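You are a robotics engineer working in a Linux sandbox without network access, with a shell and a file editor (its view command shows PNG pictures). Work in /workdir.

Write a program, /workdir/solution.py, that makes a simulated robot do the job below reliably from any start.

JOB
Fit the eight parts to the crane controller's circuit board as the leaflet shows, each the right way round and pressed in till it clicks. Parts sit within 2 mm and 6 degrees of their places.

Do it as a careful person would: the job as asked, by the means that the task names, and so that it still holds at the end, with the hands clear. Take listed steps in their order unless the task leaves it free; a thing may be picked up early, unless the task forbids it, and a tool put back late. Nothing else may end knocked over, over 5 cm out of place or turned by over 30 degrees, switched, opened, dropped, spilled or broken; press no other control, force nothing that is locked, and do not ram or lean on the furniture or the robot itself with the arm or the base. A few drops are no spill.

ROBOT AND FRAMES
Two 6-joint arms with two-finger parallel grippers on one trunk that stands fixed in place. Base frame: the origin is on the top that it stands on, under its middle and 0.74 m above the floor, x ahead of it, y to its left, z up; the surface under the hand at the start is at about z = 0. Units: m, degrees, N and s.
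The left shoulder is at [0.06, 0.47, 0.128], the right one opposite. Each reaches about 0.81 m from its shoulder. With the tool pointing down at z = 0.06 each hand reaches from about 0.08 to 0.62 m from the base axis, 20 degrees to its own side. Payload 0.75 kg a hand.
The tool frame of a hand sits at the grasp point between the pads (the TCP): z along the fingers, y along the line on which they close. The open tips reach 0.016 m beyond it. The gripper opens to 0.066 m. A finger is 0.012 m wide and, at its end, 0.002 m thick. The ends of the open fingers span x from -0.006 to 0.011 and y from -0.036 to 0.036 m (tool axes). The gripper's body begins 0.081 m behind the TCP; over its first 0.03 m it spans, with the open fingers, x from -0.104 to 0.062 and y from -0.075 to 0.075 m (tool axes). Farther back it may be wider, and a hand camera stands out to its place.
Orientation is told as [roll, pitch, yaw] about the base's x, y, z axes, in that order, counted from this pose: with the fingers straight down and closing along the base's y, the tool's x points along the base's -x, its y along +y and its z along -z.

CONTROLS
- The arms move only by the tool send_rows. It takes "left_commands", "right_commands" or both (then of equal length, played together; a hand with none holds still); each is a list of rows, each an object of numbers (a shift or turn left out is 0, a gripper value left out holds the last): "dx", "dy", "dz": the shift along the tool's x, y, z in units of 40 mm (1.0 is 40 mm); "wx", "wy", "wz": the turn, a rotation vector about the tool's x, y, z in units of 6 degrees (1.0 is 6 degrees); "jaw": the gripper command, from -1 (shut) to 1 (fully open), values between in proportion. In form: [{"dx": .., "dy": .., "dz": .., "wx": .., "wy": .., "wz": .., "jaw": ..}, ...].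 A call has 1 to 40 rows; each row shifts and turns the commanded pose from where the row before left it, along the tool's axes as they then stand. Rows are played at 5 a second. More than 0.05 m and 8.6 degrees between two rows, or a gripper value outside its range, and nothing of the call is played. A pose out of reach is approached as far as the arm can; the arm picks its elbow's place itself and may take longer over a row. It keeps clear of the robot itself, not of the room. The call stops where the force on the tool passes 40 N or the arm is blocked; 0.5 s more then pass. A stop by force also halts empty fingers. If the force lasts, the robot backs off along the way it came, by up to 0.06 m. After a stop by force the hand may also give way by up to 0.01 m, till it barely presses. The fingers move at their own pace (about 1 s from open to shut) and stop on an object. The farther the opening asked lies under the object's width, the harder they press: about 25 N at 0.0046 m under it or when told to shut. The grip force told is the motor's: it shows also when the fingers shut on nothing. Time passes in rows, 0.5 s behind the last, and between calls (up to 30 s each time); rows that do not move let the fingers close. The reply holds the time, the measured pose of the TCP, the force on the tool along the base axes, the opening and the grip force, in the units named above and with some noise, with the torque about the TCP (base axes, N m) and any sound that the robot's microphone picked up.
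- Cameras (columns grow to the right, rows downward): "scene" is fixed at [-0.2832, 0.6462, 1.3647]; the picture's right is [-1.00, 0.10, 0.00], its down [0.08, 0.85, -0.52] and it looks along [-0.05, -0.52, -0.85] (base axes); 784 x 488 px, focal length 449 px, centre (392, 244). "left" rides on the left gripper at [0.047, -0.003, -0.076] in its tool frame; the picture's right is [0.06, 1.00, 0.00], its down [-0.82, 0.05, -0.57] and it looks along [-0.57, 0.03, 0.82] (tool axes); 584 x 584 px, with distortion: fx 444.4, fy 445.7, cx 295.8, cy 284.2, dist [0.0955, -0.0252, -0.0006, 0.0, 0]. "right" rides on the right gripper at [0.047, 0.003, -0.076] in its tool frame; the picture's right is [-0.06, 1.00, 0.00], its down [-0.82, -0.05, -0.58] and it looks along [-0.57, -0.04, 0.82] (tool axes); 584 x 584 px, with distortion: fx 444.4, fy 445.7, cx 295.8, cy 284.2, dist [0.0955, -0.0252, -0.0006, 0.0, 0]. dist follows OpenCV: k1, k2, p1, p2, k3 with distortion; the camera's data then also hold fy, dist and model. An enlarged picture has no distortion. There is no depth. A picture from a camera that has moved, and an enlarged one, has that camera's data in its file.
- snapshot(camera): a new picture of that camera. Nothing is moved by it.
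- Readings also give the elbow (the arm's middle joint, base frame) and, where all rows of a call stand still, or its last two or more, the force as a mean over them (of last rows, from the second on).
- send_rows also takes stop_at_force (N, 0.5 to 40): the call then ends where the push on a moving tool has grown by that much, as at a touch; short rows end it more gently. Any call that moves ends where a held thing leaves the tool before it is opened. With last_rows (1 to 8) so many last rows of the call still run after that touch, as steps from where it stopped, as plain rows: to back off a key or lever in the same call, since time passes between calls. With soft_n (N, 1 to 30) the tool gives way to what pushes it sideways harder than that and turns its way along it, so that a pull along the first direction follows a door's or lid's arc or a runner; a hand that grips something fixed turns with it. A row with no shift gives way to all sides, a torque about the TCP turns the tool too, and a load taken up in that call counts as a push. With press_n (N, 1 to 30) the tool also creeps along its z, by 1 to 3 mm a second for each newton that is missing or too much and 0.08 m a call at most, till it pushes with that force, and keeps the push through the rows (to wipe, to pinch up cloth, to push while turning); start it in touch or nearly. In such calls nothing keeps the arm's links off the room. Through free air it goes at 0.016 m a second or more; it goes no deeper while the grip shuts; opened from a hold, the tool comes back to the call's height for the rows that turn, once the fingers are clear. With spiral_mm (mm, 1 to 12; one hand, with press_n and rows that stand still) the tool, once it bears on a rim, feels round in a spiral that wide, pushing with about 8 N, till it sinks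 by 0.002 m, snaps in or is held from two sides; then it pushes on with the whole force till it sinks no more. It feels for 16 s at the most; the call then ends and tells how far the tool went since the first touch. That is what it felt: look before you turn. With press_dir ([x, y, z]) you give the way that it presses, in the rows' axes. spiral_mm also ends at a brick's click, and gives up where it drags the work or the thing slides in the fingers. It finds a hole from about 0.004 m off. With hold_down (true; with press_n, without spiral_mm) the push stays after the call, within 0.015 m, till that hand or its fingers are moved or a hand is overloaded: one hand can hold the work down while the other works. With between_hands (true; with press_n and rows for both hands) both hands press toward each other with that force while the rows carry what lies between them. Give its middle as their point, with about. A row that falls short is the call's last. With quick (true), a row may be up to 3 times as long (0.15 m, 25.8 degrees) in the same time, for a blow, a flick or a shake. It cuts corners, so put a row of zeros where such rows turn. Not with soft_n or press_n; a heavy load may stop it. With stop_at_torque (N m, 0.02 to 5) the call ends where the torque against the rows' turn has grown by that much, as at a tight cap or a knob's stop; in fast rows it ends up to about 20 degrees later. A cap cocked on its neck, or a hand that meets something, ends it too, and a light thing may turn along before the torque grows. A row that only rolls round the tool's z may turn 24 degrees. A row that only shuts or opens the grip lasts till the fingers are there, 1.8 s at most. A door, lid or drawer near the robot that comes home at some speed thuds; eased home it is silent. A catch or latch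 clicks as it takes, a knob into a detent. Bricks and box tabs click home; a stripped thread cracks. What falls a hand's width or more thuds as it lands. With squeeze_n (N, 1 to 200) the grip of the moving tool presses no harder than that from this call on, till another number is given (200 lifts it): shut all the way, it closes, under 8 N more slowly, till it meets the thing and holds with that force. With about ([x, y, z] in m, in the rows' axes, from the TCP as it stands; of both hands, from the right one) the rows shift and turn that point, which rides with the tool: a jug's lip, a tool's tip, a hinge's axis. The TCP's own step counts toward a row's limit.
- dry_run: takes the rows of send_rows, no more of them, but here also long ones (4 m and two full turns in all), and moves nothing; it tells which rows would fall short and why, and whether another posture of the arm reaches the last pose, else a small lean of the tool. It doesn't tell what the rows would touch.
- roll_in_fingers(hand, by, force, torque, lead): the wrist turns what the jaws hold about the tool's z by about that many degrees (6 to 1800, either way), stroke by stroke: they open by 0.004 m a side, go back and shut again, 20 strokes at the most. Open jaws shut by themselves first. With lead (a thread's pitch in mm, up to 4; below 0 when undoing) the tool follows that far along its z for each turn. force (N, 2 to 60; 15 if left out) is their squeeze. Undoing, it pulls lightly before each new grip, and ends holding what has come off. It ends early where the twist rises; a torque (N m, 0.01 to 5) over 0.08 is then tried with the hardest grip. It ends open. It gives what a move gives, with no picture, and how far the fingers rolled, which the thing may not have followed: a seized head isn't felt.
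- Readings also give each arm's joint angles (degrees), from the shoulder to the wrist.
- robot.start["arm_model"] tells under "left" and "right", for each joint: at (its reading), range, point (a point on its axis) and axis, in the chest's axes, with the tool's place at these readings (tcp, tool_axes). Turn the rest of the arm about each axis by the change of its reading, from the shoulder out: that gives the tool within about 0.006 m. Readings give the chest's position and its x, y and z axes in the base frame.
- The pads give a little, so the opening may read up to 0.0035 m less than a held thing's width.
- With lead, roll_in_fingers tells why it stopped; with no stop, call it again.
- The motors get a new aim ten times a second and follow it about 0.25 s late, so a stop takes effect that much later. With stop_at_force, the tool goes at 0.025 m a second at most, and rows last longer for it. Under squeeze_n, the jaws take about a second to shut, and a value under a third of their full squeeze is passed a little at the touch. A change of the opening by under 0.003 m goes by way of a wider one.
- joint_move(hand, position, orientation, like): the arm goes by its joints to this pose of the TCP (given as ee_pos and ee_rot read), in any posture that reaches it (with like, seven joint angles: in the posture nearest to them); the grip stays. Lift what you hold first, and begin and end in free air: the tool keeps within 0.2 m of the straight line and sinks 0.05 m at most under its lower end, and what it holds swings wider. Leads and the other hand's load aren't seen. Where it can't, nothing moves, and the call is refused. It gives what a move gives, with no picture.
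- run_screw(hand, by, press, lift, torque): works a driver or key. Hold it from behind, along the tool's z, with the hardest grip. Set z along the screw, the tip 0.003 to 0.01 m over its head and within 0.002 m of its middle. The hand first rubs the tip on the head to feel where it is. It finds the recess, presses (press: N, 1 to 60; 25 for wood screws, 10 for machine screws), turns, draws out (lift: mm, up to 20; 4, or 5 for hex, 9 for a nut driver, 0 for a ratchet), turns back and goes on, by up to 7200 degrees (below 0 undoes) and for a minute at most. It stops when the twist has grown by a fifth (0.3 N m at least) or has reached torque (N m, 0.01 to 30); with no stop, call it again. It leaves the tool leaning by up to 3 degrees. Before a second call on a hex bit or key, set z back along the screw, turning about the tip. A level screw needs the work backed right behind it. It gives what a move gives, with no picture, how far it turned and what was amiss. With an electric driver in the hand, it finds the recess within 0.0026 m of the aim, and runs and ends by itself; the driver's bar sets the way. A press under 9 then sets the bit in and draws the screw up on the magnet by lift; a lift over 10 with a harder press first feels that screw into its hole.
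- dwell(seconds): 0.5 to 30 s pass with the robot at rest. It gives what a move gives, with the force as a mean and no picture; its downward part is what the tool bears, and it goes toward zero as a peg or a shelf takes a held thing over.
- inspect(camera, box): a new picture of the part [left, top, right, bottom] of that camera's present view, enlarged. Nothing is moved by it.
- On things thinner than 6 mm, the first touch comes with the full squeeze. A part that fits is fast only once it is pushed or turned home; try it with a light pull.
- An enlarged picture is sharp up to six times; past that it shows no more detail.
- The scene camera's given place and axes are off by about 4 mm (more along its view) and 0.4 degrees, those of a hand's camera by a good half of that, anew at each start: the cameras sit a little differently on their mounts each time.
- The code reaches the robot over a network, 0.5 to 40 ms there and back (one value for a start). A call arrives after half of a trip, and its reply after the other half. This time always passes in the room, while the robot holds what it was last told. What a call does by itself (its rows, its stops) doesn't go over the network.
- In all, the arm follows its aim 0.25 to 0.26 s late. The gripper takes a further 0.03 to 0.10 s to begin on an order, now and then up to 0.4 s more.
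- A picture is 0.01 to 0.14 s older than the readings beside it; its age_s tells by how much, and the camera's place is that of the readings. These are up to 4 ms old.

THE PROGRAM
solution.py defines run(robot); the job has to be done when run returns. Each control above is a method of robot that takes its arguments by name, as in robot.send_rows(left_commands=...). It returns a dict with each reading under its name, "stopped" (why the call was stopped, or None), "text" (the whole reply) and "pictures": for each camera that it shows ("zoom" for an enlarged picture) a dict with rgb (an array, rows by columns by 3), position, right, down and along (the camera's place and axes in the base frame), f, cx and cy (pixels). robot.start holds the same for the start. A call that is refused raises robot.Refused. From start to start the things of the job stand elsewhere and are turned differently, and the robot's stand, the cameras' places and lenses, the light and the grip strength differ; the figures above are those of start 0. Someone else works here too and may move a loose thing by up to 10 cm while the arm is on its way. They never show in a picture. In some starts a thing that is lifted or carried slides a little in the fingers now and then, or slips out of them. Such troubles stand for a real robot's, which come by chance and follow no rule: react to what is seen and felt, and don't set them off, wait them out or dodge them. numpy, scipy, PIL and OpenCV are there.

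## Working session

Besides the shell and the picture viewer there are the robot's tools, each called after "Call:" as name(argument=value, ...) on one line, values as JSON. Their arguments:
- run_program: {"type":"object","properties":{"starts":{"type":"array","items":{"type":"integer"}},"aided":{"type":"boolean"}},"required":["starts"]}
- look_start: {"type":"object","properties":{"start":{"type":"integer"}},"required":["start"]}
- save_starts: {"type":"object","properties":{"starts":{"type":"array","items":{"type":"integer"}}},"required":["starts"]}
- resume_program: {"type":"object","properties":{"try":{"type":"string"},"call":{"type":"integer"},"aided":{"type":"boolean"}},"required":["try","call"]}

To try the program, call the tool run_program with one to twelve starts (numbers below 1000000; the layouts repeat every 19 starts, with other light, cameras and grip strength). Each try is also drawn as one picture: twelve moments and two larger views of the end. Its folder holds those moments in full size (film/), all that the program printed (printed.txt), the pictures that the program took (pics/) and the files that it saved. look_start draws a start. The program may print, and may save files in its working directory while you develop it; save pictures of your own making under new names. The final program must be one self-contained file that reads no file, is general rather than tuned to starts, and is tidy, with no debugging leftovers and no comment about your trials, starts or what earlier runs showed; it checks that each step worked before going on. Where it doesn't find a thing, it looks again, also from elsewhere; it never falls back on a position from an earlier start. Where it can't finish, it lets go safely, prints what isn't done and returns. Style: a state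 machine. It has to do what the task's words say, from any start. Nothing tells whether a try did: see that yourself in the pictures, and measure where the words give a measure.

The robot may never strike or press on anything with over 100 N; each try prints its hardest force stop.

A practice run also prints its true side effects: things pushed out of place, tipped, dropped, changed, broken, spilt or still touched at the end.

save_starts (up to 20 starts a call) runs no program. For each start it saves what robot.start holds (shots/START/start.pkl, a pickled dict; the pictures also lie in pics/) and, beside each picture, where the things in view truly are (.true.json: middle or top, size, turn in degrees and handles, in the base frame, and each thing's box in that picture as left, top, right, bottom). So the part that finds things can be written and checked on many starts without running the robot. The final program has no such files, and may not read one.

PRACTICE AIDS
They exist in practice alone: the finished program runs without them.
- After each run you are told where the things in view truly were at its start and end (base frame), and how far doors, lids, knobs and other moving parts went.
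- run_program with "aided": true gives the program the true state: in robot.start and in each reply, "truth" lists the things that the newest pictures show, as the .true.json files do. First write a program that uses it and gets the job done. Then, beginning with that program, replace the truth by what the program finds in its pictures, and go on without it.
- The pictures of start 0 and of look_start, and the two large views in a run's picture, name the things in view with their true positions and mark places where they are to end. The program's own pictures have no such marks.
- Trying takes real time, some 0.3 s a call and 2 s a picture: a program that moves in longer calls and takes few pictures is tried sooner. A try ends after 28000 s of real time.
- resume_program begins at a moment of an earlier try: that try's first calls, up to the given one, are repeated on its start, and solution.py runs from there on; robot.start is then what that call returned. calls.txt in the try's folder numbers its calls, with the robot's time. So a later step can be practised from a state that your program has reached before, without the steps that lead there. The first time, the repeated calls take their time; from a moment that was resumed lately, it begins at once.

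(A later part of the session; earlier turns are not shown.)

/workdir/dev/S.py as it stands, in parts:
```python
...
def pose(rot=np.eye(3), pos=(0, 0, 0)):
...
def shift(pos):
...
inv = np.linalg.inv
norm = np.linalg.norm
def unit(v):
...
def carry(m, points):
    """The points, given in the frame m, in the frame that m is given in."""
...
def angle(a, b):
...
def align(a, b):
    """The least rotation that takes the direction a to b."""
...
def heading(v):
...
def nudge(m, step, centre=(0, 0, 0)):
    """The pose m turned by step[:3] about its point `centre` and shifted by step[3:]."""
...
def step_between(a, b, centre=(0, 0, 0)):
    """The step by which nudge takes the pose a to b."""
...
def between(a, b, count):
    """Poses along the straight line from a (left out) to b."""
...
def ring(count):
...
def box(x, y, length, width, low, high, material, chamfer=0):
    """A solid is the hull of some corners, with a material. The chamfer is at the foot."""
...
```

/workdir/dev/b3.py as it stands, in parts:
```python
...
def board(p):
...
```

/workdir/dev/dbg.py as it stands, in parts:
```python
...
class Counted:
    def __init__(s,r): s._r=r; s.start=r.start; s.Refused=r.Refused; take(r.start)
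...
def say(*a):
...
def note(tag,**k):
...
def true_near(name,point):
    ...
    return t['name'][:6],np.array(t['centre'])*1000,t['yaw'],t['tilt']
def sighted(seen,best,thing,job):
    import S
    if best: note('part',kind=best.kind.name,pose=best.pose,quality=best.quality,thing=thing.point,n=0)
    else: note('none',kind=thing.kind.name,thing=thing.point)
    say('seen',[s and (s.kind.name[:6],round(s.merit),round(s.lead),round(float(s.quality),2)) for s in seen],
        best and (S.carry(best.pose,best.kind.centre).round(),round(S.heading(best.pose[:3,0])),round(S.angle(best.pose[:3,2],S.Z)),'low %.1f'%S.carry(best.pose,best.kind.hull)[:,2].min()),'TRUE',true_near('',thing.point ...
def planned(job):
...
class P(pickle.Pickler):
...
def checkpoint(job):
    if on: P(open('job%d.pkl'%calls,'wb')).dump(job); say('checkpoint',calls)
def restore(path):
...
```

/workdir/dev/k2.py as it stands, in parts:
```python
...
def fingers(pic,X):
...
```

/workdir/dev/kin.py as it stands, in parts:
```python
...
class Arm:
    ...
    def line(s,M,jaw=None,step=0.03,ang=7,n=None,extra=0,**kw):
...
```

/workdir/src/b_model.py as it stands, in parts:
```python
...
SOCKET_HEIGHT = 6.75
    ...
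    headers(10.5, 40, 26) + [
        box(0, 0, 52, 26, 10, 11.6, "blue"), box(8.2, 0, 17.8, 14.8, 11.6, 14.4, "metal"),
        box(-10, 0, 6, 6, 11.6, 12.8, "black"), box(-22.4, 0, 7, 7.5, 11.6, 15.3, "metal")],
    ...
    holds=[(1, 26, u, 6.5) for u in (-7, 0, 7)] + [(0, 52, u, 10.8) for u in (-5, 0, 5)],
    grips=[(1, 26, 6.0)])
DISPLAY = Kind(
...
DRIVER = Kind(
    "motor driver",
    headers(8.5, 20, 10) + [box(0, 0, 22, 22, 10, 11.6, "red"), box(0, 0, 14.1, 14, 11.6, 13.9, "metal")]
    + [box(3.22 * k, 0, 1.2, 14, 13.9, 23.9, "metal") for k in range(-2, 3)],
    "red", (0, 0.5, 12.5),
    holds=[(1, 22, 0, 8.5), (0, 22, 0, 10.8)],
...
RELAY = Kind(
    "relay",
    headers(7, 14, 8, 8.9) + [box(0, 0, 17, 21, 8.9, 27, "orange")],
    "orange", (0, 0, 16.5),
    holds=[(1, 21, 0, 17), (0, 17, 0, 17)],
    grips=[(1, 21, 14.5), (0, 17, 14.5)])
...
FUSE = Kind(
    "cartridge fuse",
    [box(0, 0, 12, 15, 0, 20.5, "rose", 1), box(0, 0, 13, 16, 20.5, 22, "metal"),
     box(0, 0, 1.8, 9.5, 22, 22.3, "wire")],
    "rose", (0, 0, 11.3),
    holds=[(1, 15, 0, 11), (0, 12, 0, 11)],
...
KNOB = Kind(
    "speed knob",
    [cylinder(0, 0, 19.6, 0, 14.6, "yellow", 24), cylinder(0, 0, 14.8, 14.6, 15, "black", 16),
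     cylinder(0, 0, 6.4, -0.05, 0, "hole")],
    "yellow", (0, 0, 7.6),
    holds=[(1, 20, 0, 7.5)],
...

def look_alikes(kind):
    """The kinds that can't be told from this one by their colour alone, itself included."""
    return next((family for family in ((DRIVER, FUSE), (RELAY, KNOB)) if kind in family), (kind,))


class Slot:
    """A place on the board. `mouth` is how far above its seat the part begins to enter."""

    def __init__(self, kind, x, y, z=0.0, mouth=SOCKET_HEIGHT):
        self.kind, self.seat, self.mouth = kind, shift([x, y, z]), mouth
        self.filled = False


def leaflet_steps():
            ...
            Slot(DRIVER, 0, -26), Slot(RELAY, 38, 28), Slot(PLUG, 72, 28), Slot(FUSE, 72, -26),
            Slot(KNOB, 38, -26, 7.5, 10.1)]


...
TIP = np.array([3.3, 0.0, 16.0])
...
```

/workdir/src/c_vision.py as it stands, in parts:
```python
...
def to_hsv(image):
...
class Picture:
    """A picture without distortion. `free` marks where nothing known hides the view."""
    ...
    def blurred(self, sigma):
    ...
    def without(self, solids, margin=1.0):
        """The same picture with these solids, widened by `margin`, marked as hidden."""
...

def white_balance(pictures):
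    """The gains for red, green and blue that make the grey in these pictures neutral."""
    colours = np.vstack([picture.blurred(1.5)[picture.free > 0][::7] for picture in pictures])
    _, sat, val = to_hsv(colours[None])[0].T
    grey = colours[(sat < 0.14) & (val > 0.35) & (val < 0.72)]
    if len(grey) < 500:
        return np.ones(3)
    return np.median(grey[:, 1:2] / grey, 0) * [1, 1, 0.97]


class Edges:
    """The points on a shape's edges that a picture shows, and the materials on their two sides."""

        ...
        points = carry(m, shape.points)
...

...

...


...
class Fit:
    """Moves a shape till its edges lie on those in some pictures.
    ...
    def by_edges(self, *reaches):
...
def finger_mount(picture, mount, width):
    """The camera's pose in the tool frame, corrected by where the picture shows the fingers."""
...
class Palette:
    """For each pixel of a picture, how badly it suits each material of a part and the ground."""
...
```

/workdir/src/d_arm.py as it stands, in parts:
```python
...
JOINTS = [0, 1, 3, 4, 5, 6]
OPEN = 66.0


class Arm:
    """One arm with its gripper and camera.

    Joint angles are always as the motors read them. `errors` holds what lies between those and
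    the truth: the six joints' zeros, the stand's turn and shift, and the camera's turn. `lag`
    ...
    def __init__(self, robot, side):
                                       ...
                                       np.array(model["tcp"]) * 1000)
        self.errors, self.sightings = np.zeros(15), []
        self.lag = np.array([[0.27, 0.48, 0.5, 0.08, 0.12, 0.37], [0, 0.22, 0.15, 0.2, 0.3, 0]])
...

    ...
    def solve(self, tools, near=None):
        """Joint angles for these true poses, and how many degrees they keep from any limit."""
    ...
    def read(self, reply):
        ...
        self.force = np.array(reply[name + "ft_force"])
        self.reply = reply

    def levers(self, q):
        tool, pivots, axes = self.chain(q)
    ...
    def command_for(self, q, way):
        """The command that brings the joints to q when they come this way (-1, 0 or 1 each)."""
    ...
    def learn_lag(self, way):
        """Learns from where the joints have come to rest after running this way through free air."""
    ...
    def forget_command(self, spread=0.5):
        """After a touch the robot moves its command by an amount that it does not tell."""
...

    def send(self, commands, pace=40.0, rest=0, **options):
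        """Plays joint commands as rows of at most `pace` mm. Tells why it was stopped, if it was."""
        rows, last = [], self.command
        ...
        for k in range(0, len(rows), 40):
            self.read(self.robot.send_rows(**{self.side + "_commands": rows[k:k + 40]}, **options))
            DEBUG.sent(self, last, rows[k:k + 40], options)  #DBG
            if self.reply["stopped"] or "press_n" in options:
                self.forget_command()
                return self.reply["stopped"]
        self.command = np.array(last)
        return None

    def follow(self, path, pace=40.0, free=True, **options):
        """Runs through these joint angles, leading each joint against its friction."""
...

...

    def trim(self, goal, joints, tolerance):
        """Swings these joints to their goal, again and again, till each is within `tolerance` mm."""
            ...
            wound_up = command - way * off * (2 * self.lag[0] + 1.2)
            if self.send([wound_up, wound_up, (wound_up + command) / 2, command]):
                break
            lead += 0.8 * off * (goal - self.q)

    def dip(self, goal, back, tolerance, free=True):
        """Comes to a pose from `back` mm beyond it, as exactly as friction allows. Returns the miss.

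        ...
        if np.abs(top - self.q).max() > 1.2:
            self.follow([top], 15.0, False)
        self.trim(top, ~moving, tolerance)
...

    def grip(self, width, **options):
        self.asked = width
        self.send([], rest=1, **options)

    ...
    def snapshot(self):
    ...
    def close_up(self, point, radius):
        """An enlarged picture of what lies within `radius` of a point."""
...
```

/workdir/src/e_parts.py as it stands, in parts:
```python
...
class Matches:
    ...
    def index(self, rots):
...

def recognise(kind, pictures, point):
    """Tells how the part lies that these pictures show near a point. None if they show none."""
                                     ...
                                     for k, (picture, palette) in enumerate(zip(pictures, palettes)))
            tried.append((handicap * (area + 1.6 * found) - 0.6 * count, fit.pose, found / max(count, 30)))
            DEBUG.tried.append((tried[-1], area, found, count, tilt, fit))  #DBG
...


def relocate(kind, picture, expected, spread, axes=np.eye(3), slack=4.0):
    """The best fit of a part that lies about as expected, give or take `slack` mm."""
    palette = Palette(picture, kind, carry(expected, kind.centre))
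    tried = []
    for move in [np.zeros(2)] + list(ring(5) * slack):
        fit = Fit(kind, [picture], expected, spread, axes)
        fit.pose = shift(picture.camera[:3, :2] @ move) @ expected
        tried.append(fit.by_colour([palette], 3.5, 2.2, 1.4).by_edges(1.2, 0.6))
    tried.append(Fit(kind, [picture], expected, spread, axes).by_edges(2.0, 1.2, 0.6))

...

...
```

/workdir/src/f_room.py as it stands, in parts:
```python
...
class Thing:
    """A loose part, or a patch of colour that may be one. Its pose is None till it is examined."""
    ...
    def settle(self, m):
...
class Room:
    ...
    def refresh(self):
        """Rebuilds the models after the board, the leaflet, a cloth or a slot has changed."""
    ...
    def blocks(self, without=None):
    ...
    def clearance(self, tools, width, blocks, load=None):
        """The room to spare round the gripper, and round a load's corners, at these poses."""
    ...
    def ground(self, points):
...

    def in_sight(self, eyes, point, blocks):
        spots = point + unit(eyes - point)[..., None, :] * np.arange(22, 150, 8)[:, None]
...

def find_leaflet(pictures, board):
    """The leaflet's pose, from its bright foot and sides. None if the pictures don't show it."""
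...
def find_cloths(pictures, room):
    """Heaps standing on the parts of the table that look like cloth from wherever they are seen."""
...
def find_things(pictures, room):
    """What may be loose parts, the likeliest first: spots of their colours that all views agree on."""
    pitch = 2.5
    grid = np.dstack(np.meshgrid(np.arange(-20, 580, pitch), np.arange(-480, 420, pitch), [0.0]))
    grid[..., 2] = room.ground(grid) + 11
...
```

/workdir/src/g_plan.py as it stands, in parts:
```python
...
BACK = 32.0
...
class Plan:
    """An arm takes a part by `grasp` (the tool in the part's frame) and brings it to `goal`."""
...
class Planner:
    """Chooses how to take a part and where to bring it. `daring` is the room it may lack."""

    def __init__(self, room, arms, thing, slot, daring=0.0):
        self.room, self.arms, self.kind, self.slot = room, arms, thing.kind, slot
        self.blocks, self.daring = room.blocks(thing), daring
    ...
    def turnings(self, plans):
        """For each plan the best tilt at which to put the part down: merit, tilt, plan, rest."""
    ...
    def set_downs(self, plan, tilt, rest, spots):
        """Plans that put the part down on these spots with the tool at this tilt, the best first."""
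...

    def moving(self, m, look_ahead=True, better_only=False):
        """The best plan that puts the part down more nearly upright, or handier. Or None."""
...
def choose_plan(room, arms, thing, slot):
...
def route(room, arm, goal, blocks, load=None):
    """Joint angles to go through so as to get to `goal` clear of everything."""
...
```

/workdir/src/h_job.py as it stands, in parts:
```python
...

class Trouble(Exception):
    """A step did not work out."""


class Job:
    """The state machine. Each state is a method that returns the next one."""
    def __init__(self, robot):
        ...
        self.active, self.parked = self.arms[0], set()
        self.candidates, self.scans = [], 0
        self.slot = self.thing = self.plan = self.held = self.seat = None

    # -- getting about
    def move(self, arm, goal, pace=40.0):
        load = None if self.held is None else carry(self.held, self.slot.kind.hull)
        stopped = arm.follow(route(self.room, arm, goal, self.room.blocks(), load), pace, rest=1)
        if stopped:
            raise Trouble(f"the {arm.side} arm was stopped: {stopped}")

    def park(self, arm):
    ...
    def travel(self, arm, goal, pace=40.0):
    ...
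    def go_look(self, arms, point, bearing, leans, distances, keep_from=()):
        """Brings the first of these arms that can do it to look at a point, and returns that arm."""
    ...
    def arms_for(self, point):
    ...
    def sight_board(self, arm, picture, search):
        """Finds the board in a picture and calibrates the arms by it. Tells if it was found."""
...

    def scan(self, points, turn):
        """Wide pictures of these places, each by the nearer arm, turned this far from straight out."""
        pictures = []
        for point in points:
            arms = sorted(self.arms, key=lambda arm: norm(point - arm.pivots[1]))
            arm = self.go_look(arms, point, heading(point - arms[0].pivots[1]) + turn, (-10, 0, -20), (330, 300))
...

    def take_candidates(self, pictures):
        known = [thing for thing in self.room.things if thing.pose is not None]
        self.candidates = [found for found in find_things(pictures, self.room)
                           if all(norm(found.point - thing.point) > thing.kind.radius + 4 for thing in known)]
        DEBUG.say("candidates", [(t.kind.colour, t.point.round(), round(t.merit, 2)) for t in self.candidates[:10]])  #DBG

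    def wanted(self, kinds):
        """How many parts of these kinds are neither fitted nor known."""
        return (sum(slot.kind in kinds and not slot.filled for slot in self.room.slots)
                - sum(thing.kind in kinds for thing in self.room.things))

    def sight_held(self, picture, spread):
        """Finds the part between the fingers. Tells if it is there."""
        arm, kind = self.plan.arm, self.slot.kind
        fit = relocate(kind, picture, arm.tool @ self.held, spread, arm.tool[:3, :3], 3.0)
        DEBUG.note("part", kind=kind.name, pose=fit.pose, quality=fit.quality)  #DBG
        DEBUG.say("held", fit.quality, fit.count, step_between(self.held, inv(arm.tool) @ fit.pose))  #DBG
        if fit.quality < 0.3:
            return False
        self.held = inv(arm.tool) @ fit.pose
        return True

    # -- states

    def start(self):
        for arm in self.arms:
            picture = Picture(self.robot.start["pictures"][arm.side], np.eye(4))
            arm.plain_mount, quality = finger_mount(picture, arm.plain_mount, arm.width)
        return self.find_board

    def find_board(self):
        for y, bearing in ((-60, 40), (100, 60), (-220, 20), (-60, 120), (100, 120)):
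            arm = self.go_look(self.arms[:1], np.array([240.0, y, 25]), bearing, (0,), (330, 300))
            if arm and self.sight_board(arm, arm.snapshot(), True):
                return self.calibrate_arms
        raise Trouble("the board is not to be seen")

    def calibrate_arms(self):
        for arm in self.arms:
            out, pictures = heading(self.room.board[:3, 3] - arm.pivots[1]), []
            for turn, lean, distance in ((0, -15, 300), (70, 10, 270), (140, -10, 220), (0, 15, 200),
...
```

View /tmp/o2.png

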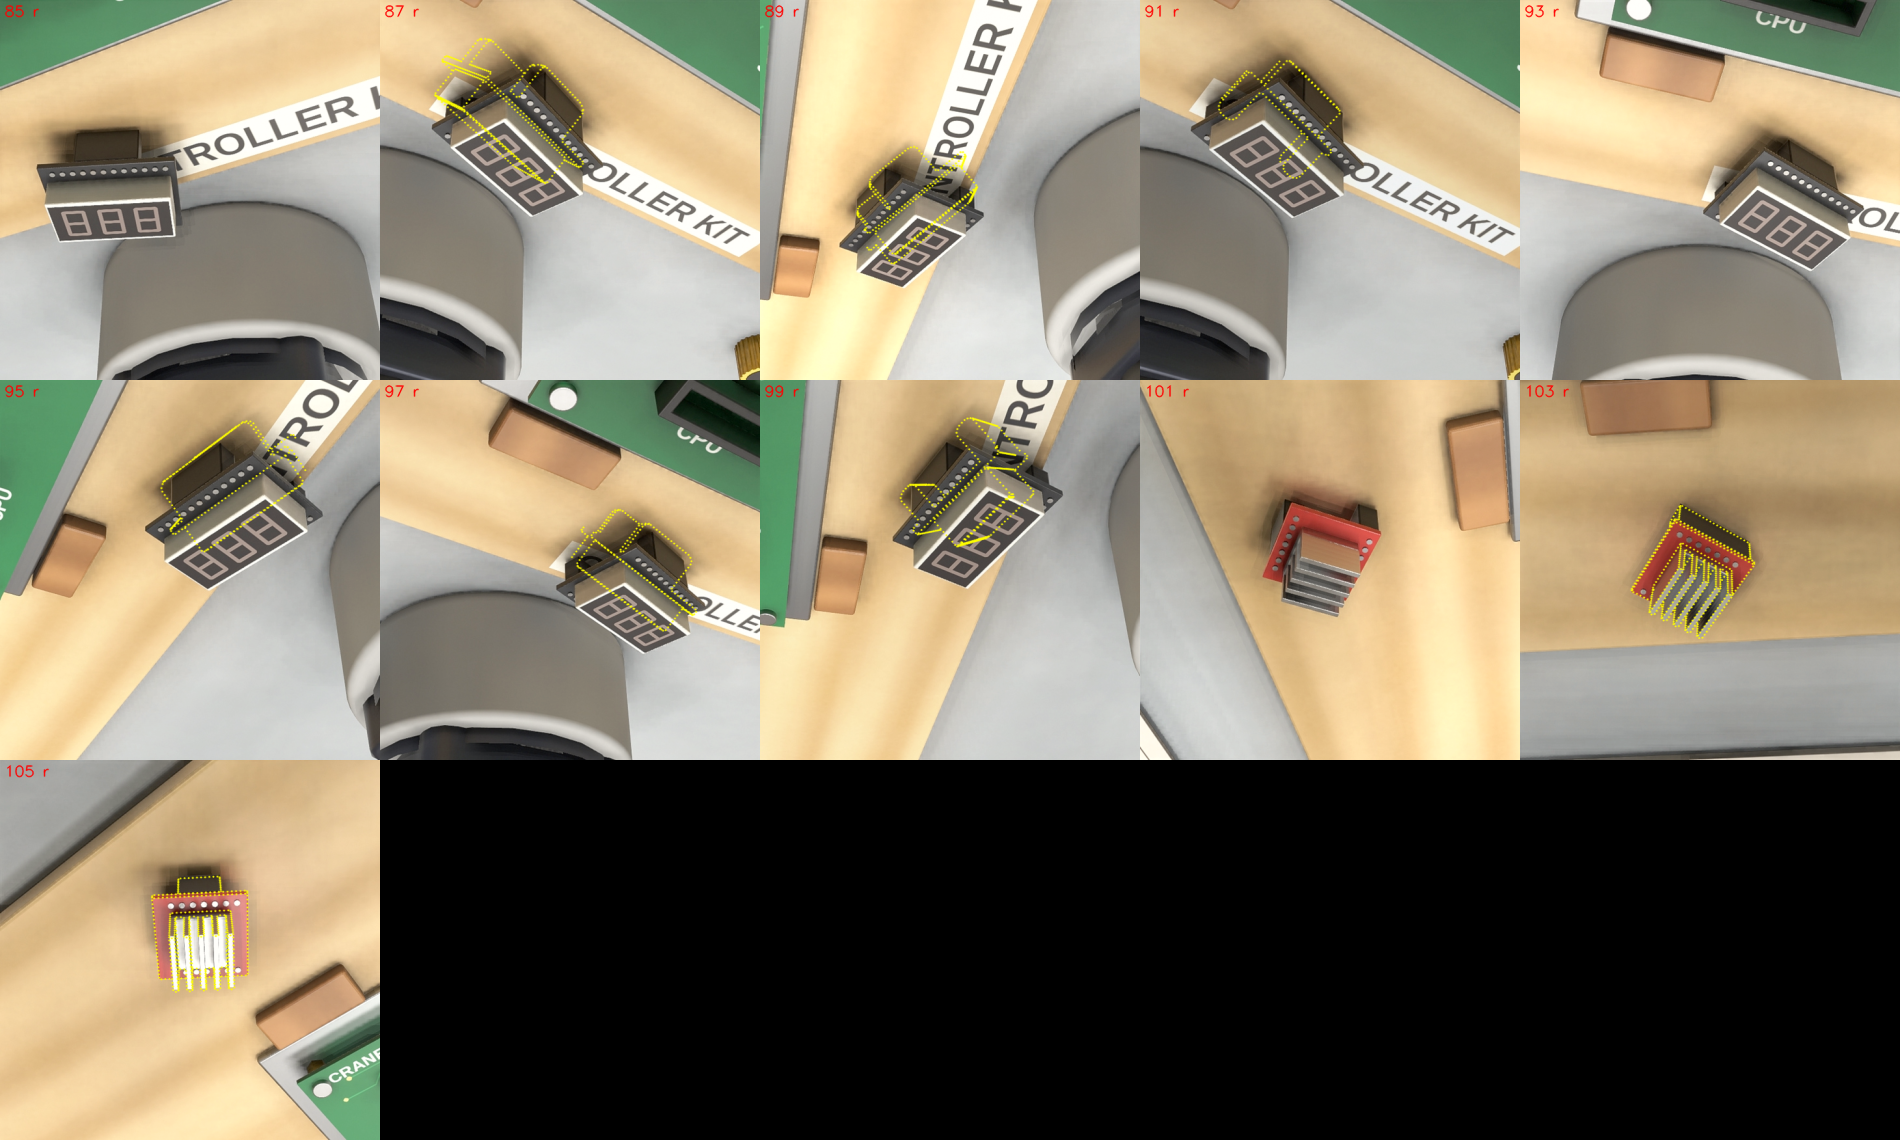

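```bash
cd /workdir; python - <<'E'
s=open('src/c_vision.py').read()
i=s.index('def white_balance'); j=s.index('class Edges')
s=s[:i]+'''def white_balance(pictures):
    """The gains for red, green and blue that make the table in these pictures a middle grey."""
    colours = np.vstack([picture.blurred(1.5)[picture.free > 0][::7] for picture in pictures])
    _, sat, val = to_hsv(colours[None])[0].T
    grey = colours[(sat < 0.14) & (val > 0.3) & (val < 0.95)]
    if len(grey) < 500:
        return np.ones(3)
    return np.median(grey[:, 1:2] / grey, 0) * [1, 1, 0.97] * 150 / np.median(grey[:, 1])


'''+s[j:]
open('src/c_vision.py','w').write(s)
s=open('src/b_model.py').read()
s=s.replace('box(8.2, 0, 17.8, 14.8, 11.6, 14.4, "metal")','box(7.7, 0, 18.8, 15.0, 11.6, 14.4, "metal")').replace("grips=[(1, 26, 6.0)])","grips=[(1, 26, 7.0)])")
s=s.replace("def __init__(self, kind, x, y, z=0.0, mouth=SOCKET_HEIGHT):","def __init__(self, kind, x, y, z=2.1, mouth=SOCKET_HEIGHT - 2.1):").replace("Slot(KNOB, 38, -26, 7.5, 10.1)","Slot(KNOB, 38, -26, 8.6, 9.0)")
s=s.replace('''def look_alikes(kind):
    """The kinds that can't be told from this one by their colour alone, itself included."""
    return next((family for family in ((DRIVER, FUSE), (RELAY, KNOB)) if kind in family), (kind,))
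''','''def look_alikes(kind):
    """The kinds that can't be told from this one by their colour alone, itself included."""
    return next((family for family in ((DRIVER, FUSE), (RELAY, KNOB)) if kind in family), (kind,))
''')
open('src/b_model.py','w').write(s)
s=open('src/f_room.py').read()
s=s.replace("np.arange(-20, 580, pitch), np.arange(-480, 420, pitch)","np.arange(-90, 580, pitch), np.arange(-500, 440, pitch)")
s=s.replace('''    def in_sight(''','''    def hovering(self, kind, m):
        """How far above the ground a part in this pose would be."""
        points = carry(m, kind.hull)
        under = [self.ground(points + np.r_[move, 0]) for move in ring(4) * 4]
        gaps = (points[:, 2] - np.array([self.ground(points)] + under)).min(1)
        return gaps[np.abs(gaps).argmin()]

    def in_sight(''')
open('src/f_room.py','w').write(s)
s=open('src/e_parts.py').read()
s=s.replace("def recognise(kind, pictures, point):","def recognise(kind, pictures, point, room):")
s=s.replace("            tried.append((handicap * (area + 1.6 * found) - 0.6 * count, fit.pose, found / max(count, 30)))","""            adrift = 15 * len(pictures) * max(abs(room.hovering(kind, fit.pose)) - 5, 0)
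            tried.append((handicap * (area + 1.6 * found) - 0.6 * count - adrift, fit.pose, found / max(count, 30)))""")
s=s.replace('''def relocate(kind, picture, expected, spread, axes=np.eye(3), slack=4.0):
    """The best fit of a part that lies about as expected, give or take `slack` mm."""
    palette = Palette(picture, kind, carry(expected, kind.centre))
    tried = []
    for move in [np.zeros(2)] + list(ring(5) * slack):
        fit = Fit(kind, [picture], expected, spread, axes)
        fit.pose = shift(picture.camera[:3, :2] @ move) @ expected
''','''def relocate(kind, picture, expected, spread, axes=np.eye(3)):
    """The best fit of a part that lies about as expected, give or take `spread` about these axes."""
    palette = Palette(picture, kind, carry(expected, kind.centre))
    steps = [s * np.kron(np.eye(2), axes)[:, k] * spread[k] * (1.5 if k < 3 else 1)
             for k in range(6) for s in (-1, 1) if spread[k] > (5 if k < 3 else 2.5)]
    tried = []
    for step in [np.zeros(6)] + steps:
        fit = Fit(kind, [picture], expected, spread, axes)
        fit.pose = nudge(expected, step, kind.centre)
''')
open('src/e_parts.py','w').write(s)
s=open('src/g_plan.py').read()
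s=s.replace('''    def moving(self, m,''','''    def laying(self, plan):
        """The best plan that puts down a part that is already in the hand, or None."""
        spots = self.spots(plan.start[:3, 3])[:16]
        for _, tilt, _, rest in self.turnings([plan]):
            return next(iter(self.set_downs(plan, tilt, rest, spots)), None)
        return None

    def moving(self, m,''')
s=s.replace("def __init__(self, room, arms, thing, slot, daring=0.0):\n        self.room, self.arms, self.kind, self.slot = room, arms, thing.kind, slot","def __init__(self, room, arms, thing, slot, daring=0.0):\n        self.room, self.arms, self.kind, self.slot = room, arms, slot.kind, slot")
open('src/g_plan.py','w').write(s)
s=open('src/d_arm.py').read()
s=s.replace("        self.reply = reply\n","        self.reply = reply\n        self.clicks += any(word in str(reply.get(\"heard\")) for word in (\"snap\", \"click\"))\n")
s=s.replace("self.errors, self.sightings = np.zeros(15), []","self.errors, self.sightings, self.clicks = np.zeros(15), [], 0")
s=s.replace('''        """Plays joint commands as rows of at most `pace` mm. Tells why it was stopped, if it was."""''','''        """Plays joint commands as rows of at most `pace` mm."""''')
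s=s.replace('''            if self.reply["stopped"] or "press_n" in options:
                self.forget_command()
                return self.reply["stopped"]
        self.command = np.array(last)
        return None
''','''            if self.reply["stopped"]:
                self.forget_command(1.0)
                raise Trouble(f"the {self.side} arm was stopped: {self.reply['stopped']}")
        self.command = np.array(last)
''').replace("def send(self, commands, pace=40.0, rest=0, **options):","def send(self, commands, pace=40.0, rest=0):").replace("rows[k:k + 40]}, **options))","rows[k:k + 40]}))").replace("rows[k:k + 40], options)  #DBG","rows[k:k + 40], {})  #DBG")
i=s.index('    def follow('); j=s.index('    def trim(')
s=s[:i]+'''    def follow(self, path, pace=40.0, rest=0):
        """Runs through these joint angles in free air, leading each joint against its friction."""
        commands, last = [], self.q
        for q in path:
            way, far = np.sign(q - last) * (np.abs(q - last) > 0.25), np.abs(q - last) > 1.2
            commands.append(self.command_for(q, way))
            last = q
        self.aim = last  #DBG
        self.send(commands, pace, rest)
        if np.abs(self.q - last).max() > 5:
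            self.forget_command(2.0)
            raise Trouble(f"the {self.side} arm fell short")
        if far.sum() > 3:
            self.learn_lag(way * far)
            self.bias = np.zeros(6)

    def slide(self, move, pace=10.0):
        """Shifts the tool along a straight line."""
        tools = between(self.tool, shift(move) @ self.tool, int(norm(move) / 20) + 1)
        self.follow(self.solve(tools, self.q)[0], pace)

    def push(self, move):
        """Shifts the command, and so presses harder on whatever the tool touches."""
        self.send([self.command + self.solve(shift(move) @ self.tool, self.q)[0] - self.q])

    def relax(self):
        self.send([self.command_for(self.q, np.zeros(6))])

'''+s[j:]
s=s.replace("            if self.send([wound_up, wound_up, (wound_up + command) / 2, command]):\n                break\n","            self.send([wound_up, wound_up, (wound_up + command) / 2, command])\n").replace("self.follow([top], 15.0, False)","self.send([self.command_for(top, np.sign(top - self.q) * (np.abs(top - self.q) > 0.4))], 15.0)")
s=s.replace('''    def grip(self, width, **options):
        self.asked = width
        self.send([], rest=1, **options)''','''    def grip(self, width):
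        self.asked = width
        self.send([], rest=1)''')
s=s.replace('''OPEN = 66.0

''','''OPEN = 66.0


class Trouble(Exception):
    """A step did not work out."""

''',1)
open('src/d_arm.py','w').write(s)

s=open('src/h_job.py').read()
s=s.replace('''class Trouble(Exception):
    """A step did not work out."""


''','')
i=s.index('    def take_candidates')
s=s[:i].replace('''        stopped = arm.follow(route(self.room, arm, goal, self.room.blocks(), load), pace, rest=1)
        if stopped:
            raise Trouble(f"the {arm.side} arm was stopped: {stopped}")
''','''        arm.follow(route(self.room, arm, goal, self.room.blocks(), load), pace, rest=1)
''').replace('''        self.candidates, self.scans = [], 0
        self.slot = self.thing = self.plan = self.held = self.seat = None
''','''        self.candidates, self.blanks, self.last_seen = [], [], None
        self.scans = self.searches = self.setbacks = self.turns = self.misses = 0
        self.slot = self.thing = self.plan = self.held = self.seat = None
''').replace('''    def scan(self, points, turn):
        """Wide pictures of these places, each by the nearer arm, turned this far from straight out."""
        pictures = []
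        for point in points:
''','''    def scan(self, points, turns):
        """Wide pictures of these places, each by the nearer arm, turned so far from straight out."""
        pictures = []
        for point, turn in itertools.product(points, turns):
''')+'''    def take_candidates(self, pictures):
        self.candidates = [
            found for found in find_things(pictures, self.room)
            if all(norm(found.point - thing.point) > thing.kind.radius + 6 for thing in self.room.things)]
        for found in self.candidates:
            found.merit *= 0.3 ** sum(norm(found.point - blank) < 25 for blank in self.blanks)
        self.candidates.sort(key=lambda found: -found.merit)
        DEBUG.say("candidates", *["%s %s %.2f" % (t.kind.colour, t.point.round()[:2], t.merit) for t in self.candidates[:10]])  #DBG

    def wanted(self, kinds, examined=False):
        """How many parts of these kinds are neither fitted nor known (nor examined)."""
        return (sum(slot.kind in kinds and not slot.filled for slot in self.room.slots)
                - sum(thing.kind in kinds and (thing.pose is not None or not examined)
                      for thing in self.room.things))

    def sight_held(self, picture):
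        """Finds the part between the fingers."""
        arm, kind = self.plan.arm, self.slot.kind
        if not -4.5 < arm.width - self.plan.width < 2:
            raise Trouble(f"the {kind.name} is not gripped as meant")
        fit = relocate(kind, picture, arm.tool @ self.held, (2, 8, 2, 3, 0.7, 3), arm.tool[:3, :3])
        DEBUG.note("part", kind=kind.name, pose=fit.pose, quality=fit.quality, expected=arm.tool @ self.held, what="held")  #DBG
        DEBUG.say("held", fit.quality, fit.count, step_between(self.held, inv(arm.tool) @ fit.pose))  #DBG
        if fit.quality < 0.28:
            raise Trouble(f"the {kind.name} is not to be seen in the hand")
        self.held = inv(arm.tool) @ fit.pose

    def sight_seat(self, picture, seat):
        """Where a picture, with the part on or over its slot, shows that seat to be."""
        room = self.room
        fit = Fit(room.board_shape, [picture], room.board, (0.3, 0.3, 0.6, 3, 3, 3))
        fit.by_edges(4, 2.5, 1.5, 0.8, 0.5)
        DEBUG.note("hover", pose=fit.pose, quality=fit.quality, count=fit.count, filled=[s.filled for s in room.slots])  #DBG
        DEBUG.say("board", fit.quality, fit.count, step_between(seat, fit.pose @ inv(room.board) @ seat))  #DBG
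        if fit.quality < 0.35:
            raise Trouble("the board is not to be seen")
        return fit.pose @ inv(room.board) @ seat

    def measure(self):
        """Finds, in one picture, the part in the hand and its seat."""
        arm = self.plan.arm
        picture = arm.snapshot()
        self.sight_held(picture)
        self.seat = self.sight_seat(picture.without([carry(arm.tool @ self.held, self.slot.kind.hull)]),
                                    self.plan.goal)

    def off_seat(self):
        """The turn and shift by which the part in the hand is off its seat."""
        return step_between(self.seat, self.plan.arm.tool @ self.held)

    def bear_down(self, arm, clicks):
        """Presses harder step by step till there is a click. Tells if there was one."""
        for _ in range(9):
            done = arm.clicks > clicks
            arm.push(-3.5 * Z)
            DEBUG.say("push", arm.tool[:3, 3], arm.force, arm.reply.get("heard"))  #DBG
            if done or arm.force[2] > 30:
                break
        arm.relax()
        return arm.clicks > clicks

    # -- states

    def start(self):
        for arm in self.arms:
            picture = Picture(self.robot.start["pictures"][arm.side], np.eye(4))
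            arm.plain_mount = finger_mount(picture, arm.plain_mount, arm.width)[0]
        return self.find_board

    def find_board(self):
        for y, bearing in ((-60, 40), (100, 60), (-220, 20), (-60, 120), (100, 120)):
            arm = self.go_look(self.arms[:1], np.array([240.0, y, 25]), bearing, (0,), (330, 300))
            if arm and self.sight_board(arm, arm.snapshot(), True):
                return self.calibrate_arms
        return self.give_up

    def calibrate_arms(self):
        for arm in self.arms:
            out, pictures = heading(self.room.board[:3, 3] - arm.pivots[1]), []
            for turn, lean, distance in ((0, -15, 300), (70, 10, 270), (140, -10, 220), (0, 15, 200),
                                         (-70, 0, 240), (-140, -10, 220)):
                if self.go_look([arm], self.room.board[:3, 3], out + turn, (lean, 0), (distance, 270)):
                    pictures.append(arm.snapshot())
                    self.sight_board(arm, pictures[-1], len(arm.sightings) < 3)
            arm.gains = white_balance(pictures)
            DEBUG.say(arm.side, len(arm.sightings), arm.errors, arm.gains, self.room.board[:3, 3])  #DBG
        return self.survey

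    def survey(self):
        room = self.room
        places = [(-90, -130), (-90, 130), (-270, 130), (-270, -130), (90, -130), (90, 130), (270, 130), (270, -130)]
        pictures = self.scan(carry(room.board, np.c_[places, np.zeros(8)]), [(0, 70, -70, 140)[self.scans % 4]])
        if room.leaflet is None:
            room.leaflet, room.cloths = find_leaflet(pictures, room.board), find_cloths(pictures, room)
            room.refresh()
        self.take_candidates(pictures)
        return self.take_stock

    def search(self):
        """Looks round the place where a part was last seen, and failing that over the whole table."""
        if self.last_seen is None:
            self.searches += 1
            return self.survey if self.searches < 6 else self.give_up
        point, self.last_seen = self.last_seen, None
        self.take_candidates(self.scan([point], (-80, 0, 80)))
        return self.take_stock

    def take_stock(self):
        """Goes on to examine a thing, to search for one, or to fit the next part."""
        room = self.room
        self.slot = next((slot for slot in room.slots if not slot.filled), None)
        if self.slot is None:
            return self.finish
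        for thing in list(self.candidates):
            if self.wanted(look_alikes(thing.kind)) > 0 and thing.merit > 0.11 / (1 + self.searches) ** 2:
                room.things.append(thing)
                self.candidates.remove(thing)
        unknown = [thing for thing in room.things if thing.pose is None]
        if unknown:
            self.thing = min(unknown, key=lambda thing: norm(thing.point - self.active.pivots[1]))
            return self.examine
        if self.last_seen is not None or all(thing.kind is not self.slot.kind for thing in room.things):
            return self.search
        return self.choose

    def examine(self):
        """Tells what a thing is and how it lies, from close by and from two sides or more."""
        thing, arms = self.thing, self.arms_for(self.thing.point)
        kinds = [kind for kind in look_alikes(thing.kind) if self.wanted([kind], True) > 0]
        pictures, bearings, bearing, best = [], [], None, None
        while len(pictures) < 4:
            arm = self.go_look(arms, thing.point, bearing, (15, 5, 25, -10), (170, 200, 150), bearings)
            if arm is None:
                break
            arms = [arm]
            pictures.append(arm.close_up(thing.point, thing.kind.radius + 28))
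            bearings.append(heading(pictures[-1].camera[:3, 2]))
            if len(pictures) > 1:
                seen = [recognise(kind, pictures[-3:], thing.point, self.room) for kind in kinds]
                best = max(filter(None, seen), key=lambda sighting: sighting.merit, default=None)
                DEBUG.sighted(seen, best, thing, self, pictures, kinds)  #DBG
                if best is None or best.quality > 0.4 and best.lead > (28 if len(pictures) == 2 else 12):
                    break
                bearing = heading(best.pose[:3, 1]) + 180 * (len(pictures) % 2)
        if best and best.quality > 0.3 and best.merit > 40:
            thing.kind = best.kind
            thing.settle(shift(-np.clip(self.room.hovering(best.kind, best.pose), -6, 6) * Z) @ best.pose)
        else:
            self.room.things.remove(thing)
            self.blanks.append(thing.point)
            if thing.merit > 0.11:
                self.last_seen, self.candidates = thing.point, []
        return self.take_stock

    def choose(self):
        things = [thing for thing in self.room.things if thing.kind is self.slot.kind]
        self.thing = min(things, key=lambda thing: angle(thing.pose[:3, 2], Z))
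        self.plan = choose_plan(self.room, self.arms, self.thing, self.slot)
        self.turns += 1
        if self.turns > 14:
            return self.give_up
        if self.plan is None:
            raise Trouble(f"there is no way to take the {self.slot.kind.name}")
        DEBUG.planned(self)  #DBG
        DEBUG.checkpoint(self)  #DBG
        return self.pick

    def pick(self):
        plan, arm, thing, kind = self.plan, self.plan.arm, self.thing, self.thing.kind
        arm.asked = plan.opening
        self.travel(arm, arm.solve(plan.start @ plan.grasp @ shift(-BACK * Z))[0])
        fit = relocate(kind, arm.close_up(thing.point, kind.radius + 22), plan.start, (1.5, 1.5, 4, 5, 5, 5))
        moved = step_between(plan.start, fit.pose, kind.centre)
        DEBUG.note("part", kind=kind.name, pose=fit.pose, quality=fit.quality, expected=plan.start, what="pick")  #DBG
        DEBUG.say("relocated", fit.quality, moved)  #DBG
        if fit.quality < 0.33 or norm(moved) > 14:
            raise Trouble(f"the {kind.name} is not where it was")
        goal = fit.pose @ plan.grasp
        for tolerance in (1.3, 1.8, 2.4):
            miss = arm.dip(goal, -BACK * goal[:3, 2], 0.8)[3:] @ goal[:3, :3]
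            DEBUG.say("reach", miss, arm.force)  #DBG
            if miss[2] < -6:
                raise Trouble(f"the fingers don't get round the {kind.name}")
            if norm(miss * [1, 0.5, 0.8]) < tolerance:
                break
        arm.grip(0)
        DEBUG.say("gripped", arm.width, plan.width)  #DBG
        held = inv(arm.tool) @ fit.pose
        self.held = shift(-carry(held, carry(plan.grasp, TIP))[1] * Y) @ held
        self.room.things.remove(thing)
        arm.slide(35 * Z)
        self.sight_held(arm.close_up(carry(arm.tool @ self.held, kind.centre), kind.radius + 14))
        return self.line_up if plan.fits else self.put_down

    def put_down(self):
        plan, arm, kind = self.plan, self.plan.arm, self.slot.kind
        self.travel(arm, arm.solve(shift(30 * Z) @ plan.goal @ inv(self.held))[0], 25.0)
        goal = shift(-4 * Z) @ plan.goal @ inv(self.held)
        miss = arm.dip(goal, 34 * Z, 3.0, False)
        DEBUG.say("down", miss, arm.force)  #DBG
        if miss[5] < 2.5:
            arm.push(-4 * Z)
        arm.relax()
        self.held, self.thing = None, Thing(kind, carry(plan.resting, kind.centre))
        self.room.things.append(self.thing)
        arm.grip(min(plan.width + 12, OPEN))
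        arm.slide(BACK * unit(0.3 * Z - arm.tool[:3, 2]))
        return self.take_stock

    def line_up(self):
        """Brings the part over its slot and sees exactly how it hangs there."""
        plan, arm = self.plan, self.plan.arm
        hover = shift((self.slot.mouth + 10) * Z) @ plan.goal @ inv(self.held)
        self.travel(arm, arm.solve(shift(30 * Z) @ hover)[0], 25.0)
        miss = arm.dip(hover, 30 * Z, 1.5)
        DEBUG.say("hover", miss)  #DBG
        self.measure()
        self.aim, self.misses = np.zeros(3), 0
        return self.insert

    def insert(self):
        """Lowers the part into its slot and presses it home. Tries again if it lands beside it."""
        arm, slot, clicks = self.plan.arm, self.slot, self.plan.arm.clicks
        tool = self.plan.goal @ inv(self.held)
        if (self.misses > 5 or angle(tool[:3, 2], -Z) > 16 or arm.solve(tool, arm.q)[1] < 3
                or self.room.clearance(tool, arm.width, self.room.fixed) < -3):
            raise Trouble(f"the {slot.kind.name} doesn't go in as it is held")
        arm.dip(shift(self.aim + (slot.mouth - 5) * Z) @ self.seat @ inv(self.held), 30 * Z, 0.35, False)
        off = self.off_seat()
        DEBUG.say("dipped", off, arm.force, arm.reply.get("heard"))  #DBG
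        if norm(off[3:5]) < 1.6 or off[5] < slot.mouth - 1.8:
            clicked = self.bear_down(arm, clicks)
            self.measure()
            DEBUG.say("pressed", clicked, self.off_seat())  #DBG
            if clicked or self.off_seat()[5] < 1.2:
                self.clicked = clicked
                return self.let_go
        self.misses += 1
        self.aim[:2] -= 0.6 * np.clip(off[3:5], -2, 2)
        arm.slide((slot.mouth + 8) * Z)
        self.measure()
        return self.insert

    def let_go(self):
        arm, self.held = self.plan.arm, None
        self.last_seen = self.seat[:3, 3]
        arm.grip(self.plan.width + 9)
        arm.slide(36 * Z)
        return self.check

    def check(self):
        """Sees that the part sits in its slot."""
        arm, kind = self.plan.arm, self.slot.kind
        arm.grip(OPEN)
        picture = arm.snapshot()
        self.seat = self.sight_seat(picture.without([carry(self.plan.goal, kind.hull)], 4), self.plan.goal)
        fit = relocate(kind, picture, self.seat, (3, 3, 2, 0.7, 0.7, 3))
        off = step_between(self.seat, fit.pose)
        DEBUG.note("part", kind=kind.name, pose=fit.pose, quality=fit.quality, expected=self.seat, what="check")  #DBG
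        DEBUG.say("checked", fit.quality, off, self.clicked, DEBUG.true_near("", self.seat[:3, 3]))  #DBG
        if fit.quality < 0.3 or norm(off[3:5]) > 2.5:
            raise Trouble(f"the {kind.name} is not in its slot")
        if not self.clicked and self.misses < 8:
            return self.press
        self.slot.filled, self.last_seen = True, None
        self.room.refresh()
        self.searches = self.setbacks = self.turns = 0
        return self.take_stock

    def press(self):
        """Presses on a part that stands in its slot, with the shut fingertips."""
        arm, kind, clicks = self.plan.arm, self.slot.kind, self.plan.arm.clicks
        self.misses = max(self.misses + 1, 7)
        rot = align(arm.tool[:3, 2], -Z) @ arm.tool[:3, :3]
        arm.grip(0)
        arm.dip(pose(rot, carry(self.seat, (kind.top - 3) * Z) - rot @ TIP), 30 * Z, 0.8, False)
        self.clicked = self.bear_down(arm, clicks)
        arm.slide(26 * Z)
        return self.check

    def recover(self):
        """After a setback: puts down what is in the hand, backs off, and forgets how the part lay."""
        arm, room = self.active, self.room
        self.setbacks += 1
        if self.held is not None and arm.width > 5:
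            arm.slide(20 * Z)
            plan = Plan(arm, arm.tool @ self.held, inv(self.held), arm.width + 1, arm.width + 12, 0)
            self.plan = Planner(room, [arm], None, self.slot, 2.0).laying(plan)
            if self.plan and self.setbacks < 12:
                return self.put_down
        if self.held is not None:
            self.held, self.last_seen = None, arm.tool[:3, 3] * [1, 1, 0] + 20 * Z
            arm.grip(max(arm.width + 10, 30))
        elif self.thing in room.things:
            self.thing.pose = None
        if arm.tool[2, 3] < 90:
            arm.slide(40 * unit(Z - arm.tool[:3, 2]))
        if self.setbacks > 9:
            return self.give_up
        return self.find_board if room.board is None else self.take_stock

    def give_up(self):
        print("Not fitted:", ", ".join(slot.kind.name for slot in self.room.slots if not slot.filled))
        return self.finish

    def finish(self):
        for arm in sorted(self.arms, key=lambda arm: arm is not self.active):
            arm.asked = OPEN
            self.park(arm)
        return None


def run(robot):
    job = Job(robot)
    go_through(job, job.start)


def go_through(job, state):
    while state:
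        DEBUG.say("--", state.__name__)  #DBG
        try:
            state = state()
        except Trouble as trouble:
            print(trouble)
            DEBUG.say("TROUBLE", trouble)  #DBG
            state = job.recover if job.setbacks < 14 and state != job.finish else None
'''
open('src/h_job.py','w').write(s)
s=open('dev/dbg.py').read()
s=s.replace("def sighted(seen,best,thing,job):\n    import S\n","def sighted(seen,best,thing,job,pictures,kinds):\n    import S\n    note('examine',pics=[p.index for p in pictures[-3:]],point=thing.point,kinds=[k.name for k in kinds],board=job.room.board)\n")
s=s.replace("    if on: P(open('job%d.pkl'%calls,'wb')).dump(job); say('checkpoint',calls)","    if on: P(open('job%d.pkl'%calls,'wb')).dump(job)")
open('dev/dbg.py','w').write(s)
E
python dev/build.py dev dev/x_run.py; python -c "import solution"
```

```text
(no output)
```

Call:
run_program(starts=[2,13], aided=true)

```text
start 2: the program ran to its end; ended at 616 s after 419 calls; force stops 0; side effects: none; picture: runs/012_start2/film.png
truly, at the start (base frame, m): processor module middle [0.154, 0.052, 0.022], turned 14.0 degrees; motor driver middle [0.195, 0.198, 0.012], turned -4.0 degrees; motor driver middle [0.245, 0.152, 0.026], turned 153.0 degrees; relay middle [0.31, -0.224, 0.027], turned 121.0 degrees; terminal plug middle [0.33, -0.308, 0.025], turned -136.0 degrees; cartridge fuse middle [0.354, -0.007, 0.025], turned -50.0 degrees; speed knob middle [0.103, -0.23, 0.008], turned 166.0 degrees; controller circuit board middle [0.238, -0.085, 0.028], turned -90.0 degrees; circuit kit board middle [0.25, -0.085, 0.009], turned -90.0 degrees; circuit leaflet middle [0.524, -0.037, 0.133], turned -89.0 degrees; teal club t-shirt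 middle [0.351, 0.331, 0.038], its own corners (two of the hem, then the upper outer ends) [[0.269, 0.344, 0.002], [0.361, 0.358, 0.002], [0.37, 0.231, 0.001], [0.295, 0.407, 0.002]], the middle of its top edge [0.441, 0.272, 0.001], 16% lying open
truly, at the end (base frame, m): processor module middle [0.212, -0.03, 0.033], turned -90.0 degrees; display module middle [0.265, -0.03, 0.036], turned -90.0 degrees; motor driver middle [0.212, -0.085, 0.037], turned -89.0 degrees; speed knob middle [0.212, -0.123, 0.04], turned 150.0 degrees; teal club t-shirt middle [0.351, 0.331, 0.038], its own corners (two of the hem, then the upper outer ends) [[0.269, 0.344, 0.002], [0.361, 0.358, 0.002], [0.37, 0.231, 0.001], [0.295, 0.407, 0.002]], the middle of its top edge [0.441, 0.272, 0.001], 16% lying open; teal club t-shirt middle [0.354, -0.557, 0.035], its own corners (two of the hem, then the upper outer ends) [[0.38, -0.6, 0.001], [0.343, -0.56, 0.001], [0.379, -0.447, 0.001], [0.388, -0.527, 0.001]], the middle of its top edge [0.373, -0.533, 0.066], 16% lying open; controller circuit board middle [0.238, -0.085, 0.028], turned -90.0 degrees; circuit kit board middle [0.25, -0.085, 0.009], turned -90.0 degrees
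the terminal plug is not where it was

start 13: the program ran to its end; ended at 542 s after 293 calls; force stops 0; side effects: none; picture: runs/012_start13/film.png
truly, at the start (base frame, m): display module middle [0.459, 0.148, 0.01], turned 10.0 degrees; motor driver middle [0.264, 0.258, 0.012], turned 119.0 degrees; motor driver middle [0.327, 0.164, 0.026], turned 142.0 degrees; relay middle [0.192, -0.303, 0.014], turned 40.0 degrees; terminal plug middle [0.291, -0.166, 0.025], turned -16.0 degrees; cartridge fuse middle [0.386, -0.022, 0.025], turned 124.0 degrees; controller circuit board middle [0.288, -0.035, 0.028], turned -90.0 degrees; circuit kit board middle [0.3, -0.035, 0.009], turned -90.0 degrees; teal club t-shirt middle [0.401, 0.381, 0.038], its own corners (two of the hem, then the upper outer ends) [[0.319, 0.394, 0.002], [0.411, 0.408, 0.002], [0.42, 0.281, 0.001], [0.345, 0.457, 0.002]], the middle of its top edge [0.491, 0.322, 0.001], 16% lying open; circuit leaflet middle [0.571, 0.019, 0.133], turned -90.0 degrees
truly, at the end (base frame, m): processor module middle [0.263, 0.019, 0.033], turned -90.0 degrees; display module middle [0.47, 0.151, 0.01], turned 0.0 degrees; motor driver middle [0.264, 0.258, 0.012], turned 119.0 degrees; motor driver middle [0.327, 0.164, 0.026], turned 142.0 degrees; relay middle [0.192, -0.303, 0.014], turned 40.0 degrees; terminal plug middle [0.291, -0.166, 0.025], turned -16.0 degrees; teal club t-shirt middle [0.401, 0.381, 0.038], its own corners (two of the hem, then the upper outer ends) [[0.319, 0.394, 0.002], [0.411, 0.408, 0.002], [0.42, 0.281, 0.001], [0.345, 0.457, 0.002]], the middle of its top edge [0.491, 0.322, 0.001], 16% lying open; teal club t-shirt middle [0.404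, -0.506, 0.035], its own corners (two of the hem, then the upper outer ends) [[0.431, -0.55, 0.001], [0.393, -0.51, 0.001], [0.429, -0.396, 0.001], [0.438, -0.477, 0.001]], the middle of its top edge [0.423, -0.483, 0.066], 16% lying open; folded club t-shirt middle [0.09, -0.713, 0.031], turned -89.0 degrees; folded club t-shirt middle [0.099, -0.708, 0.01], turned -91.0 degrees; controller circuit board middle [0.289, -0.035, 0.028], turned -90.0 degrees; circuit kit board middle [0.3, -0.035, 0.009], turned -90.0 degrees
the display module is not gripped as meant
the left arm fell short
the left arm fell short
the left arm fell short
the left arm fell short
the left arm fell short
the left arm fell short
the left arm fell short
the left arm fell short
the left arm fell short
Not fitted: display module, motor driver, motor driver, relay, terminal plug, cartridge fuse, speed knob
```

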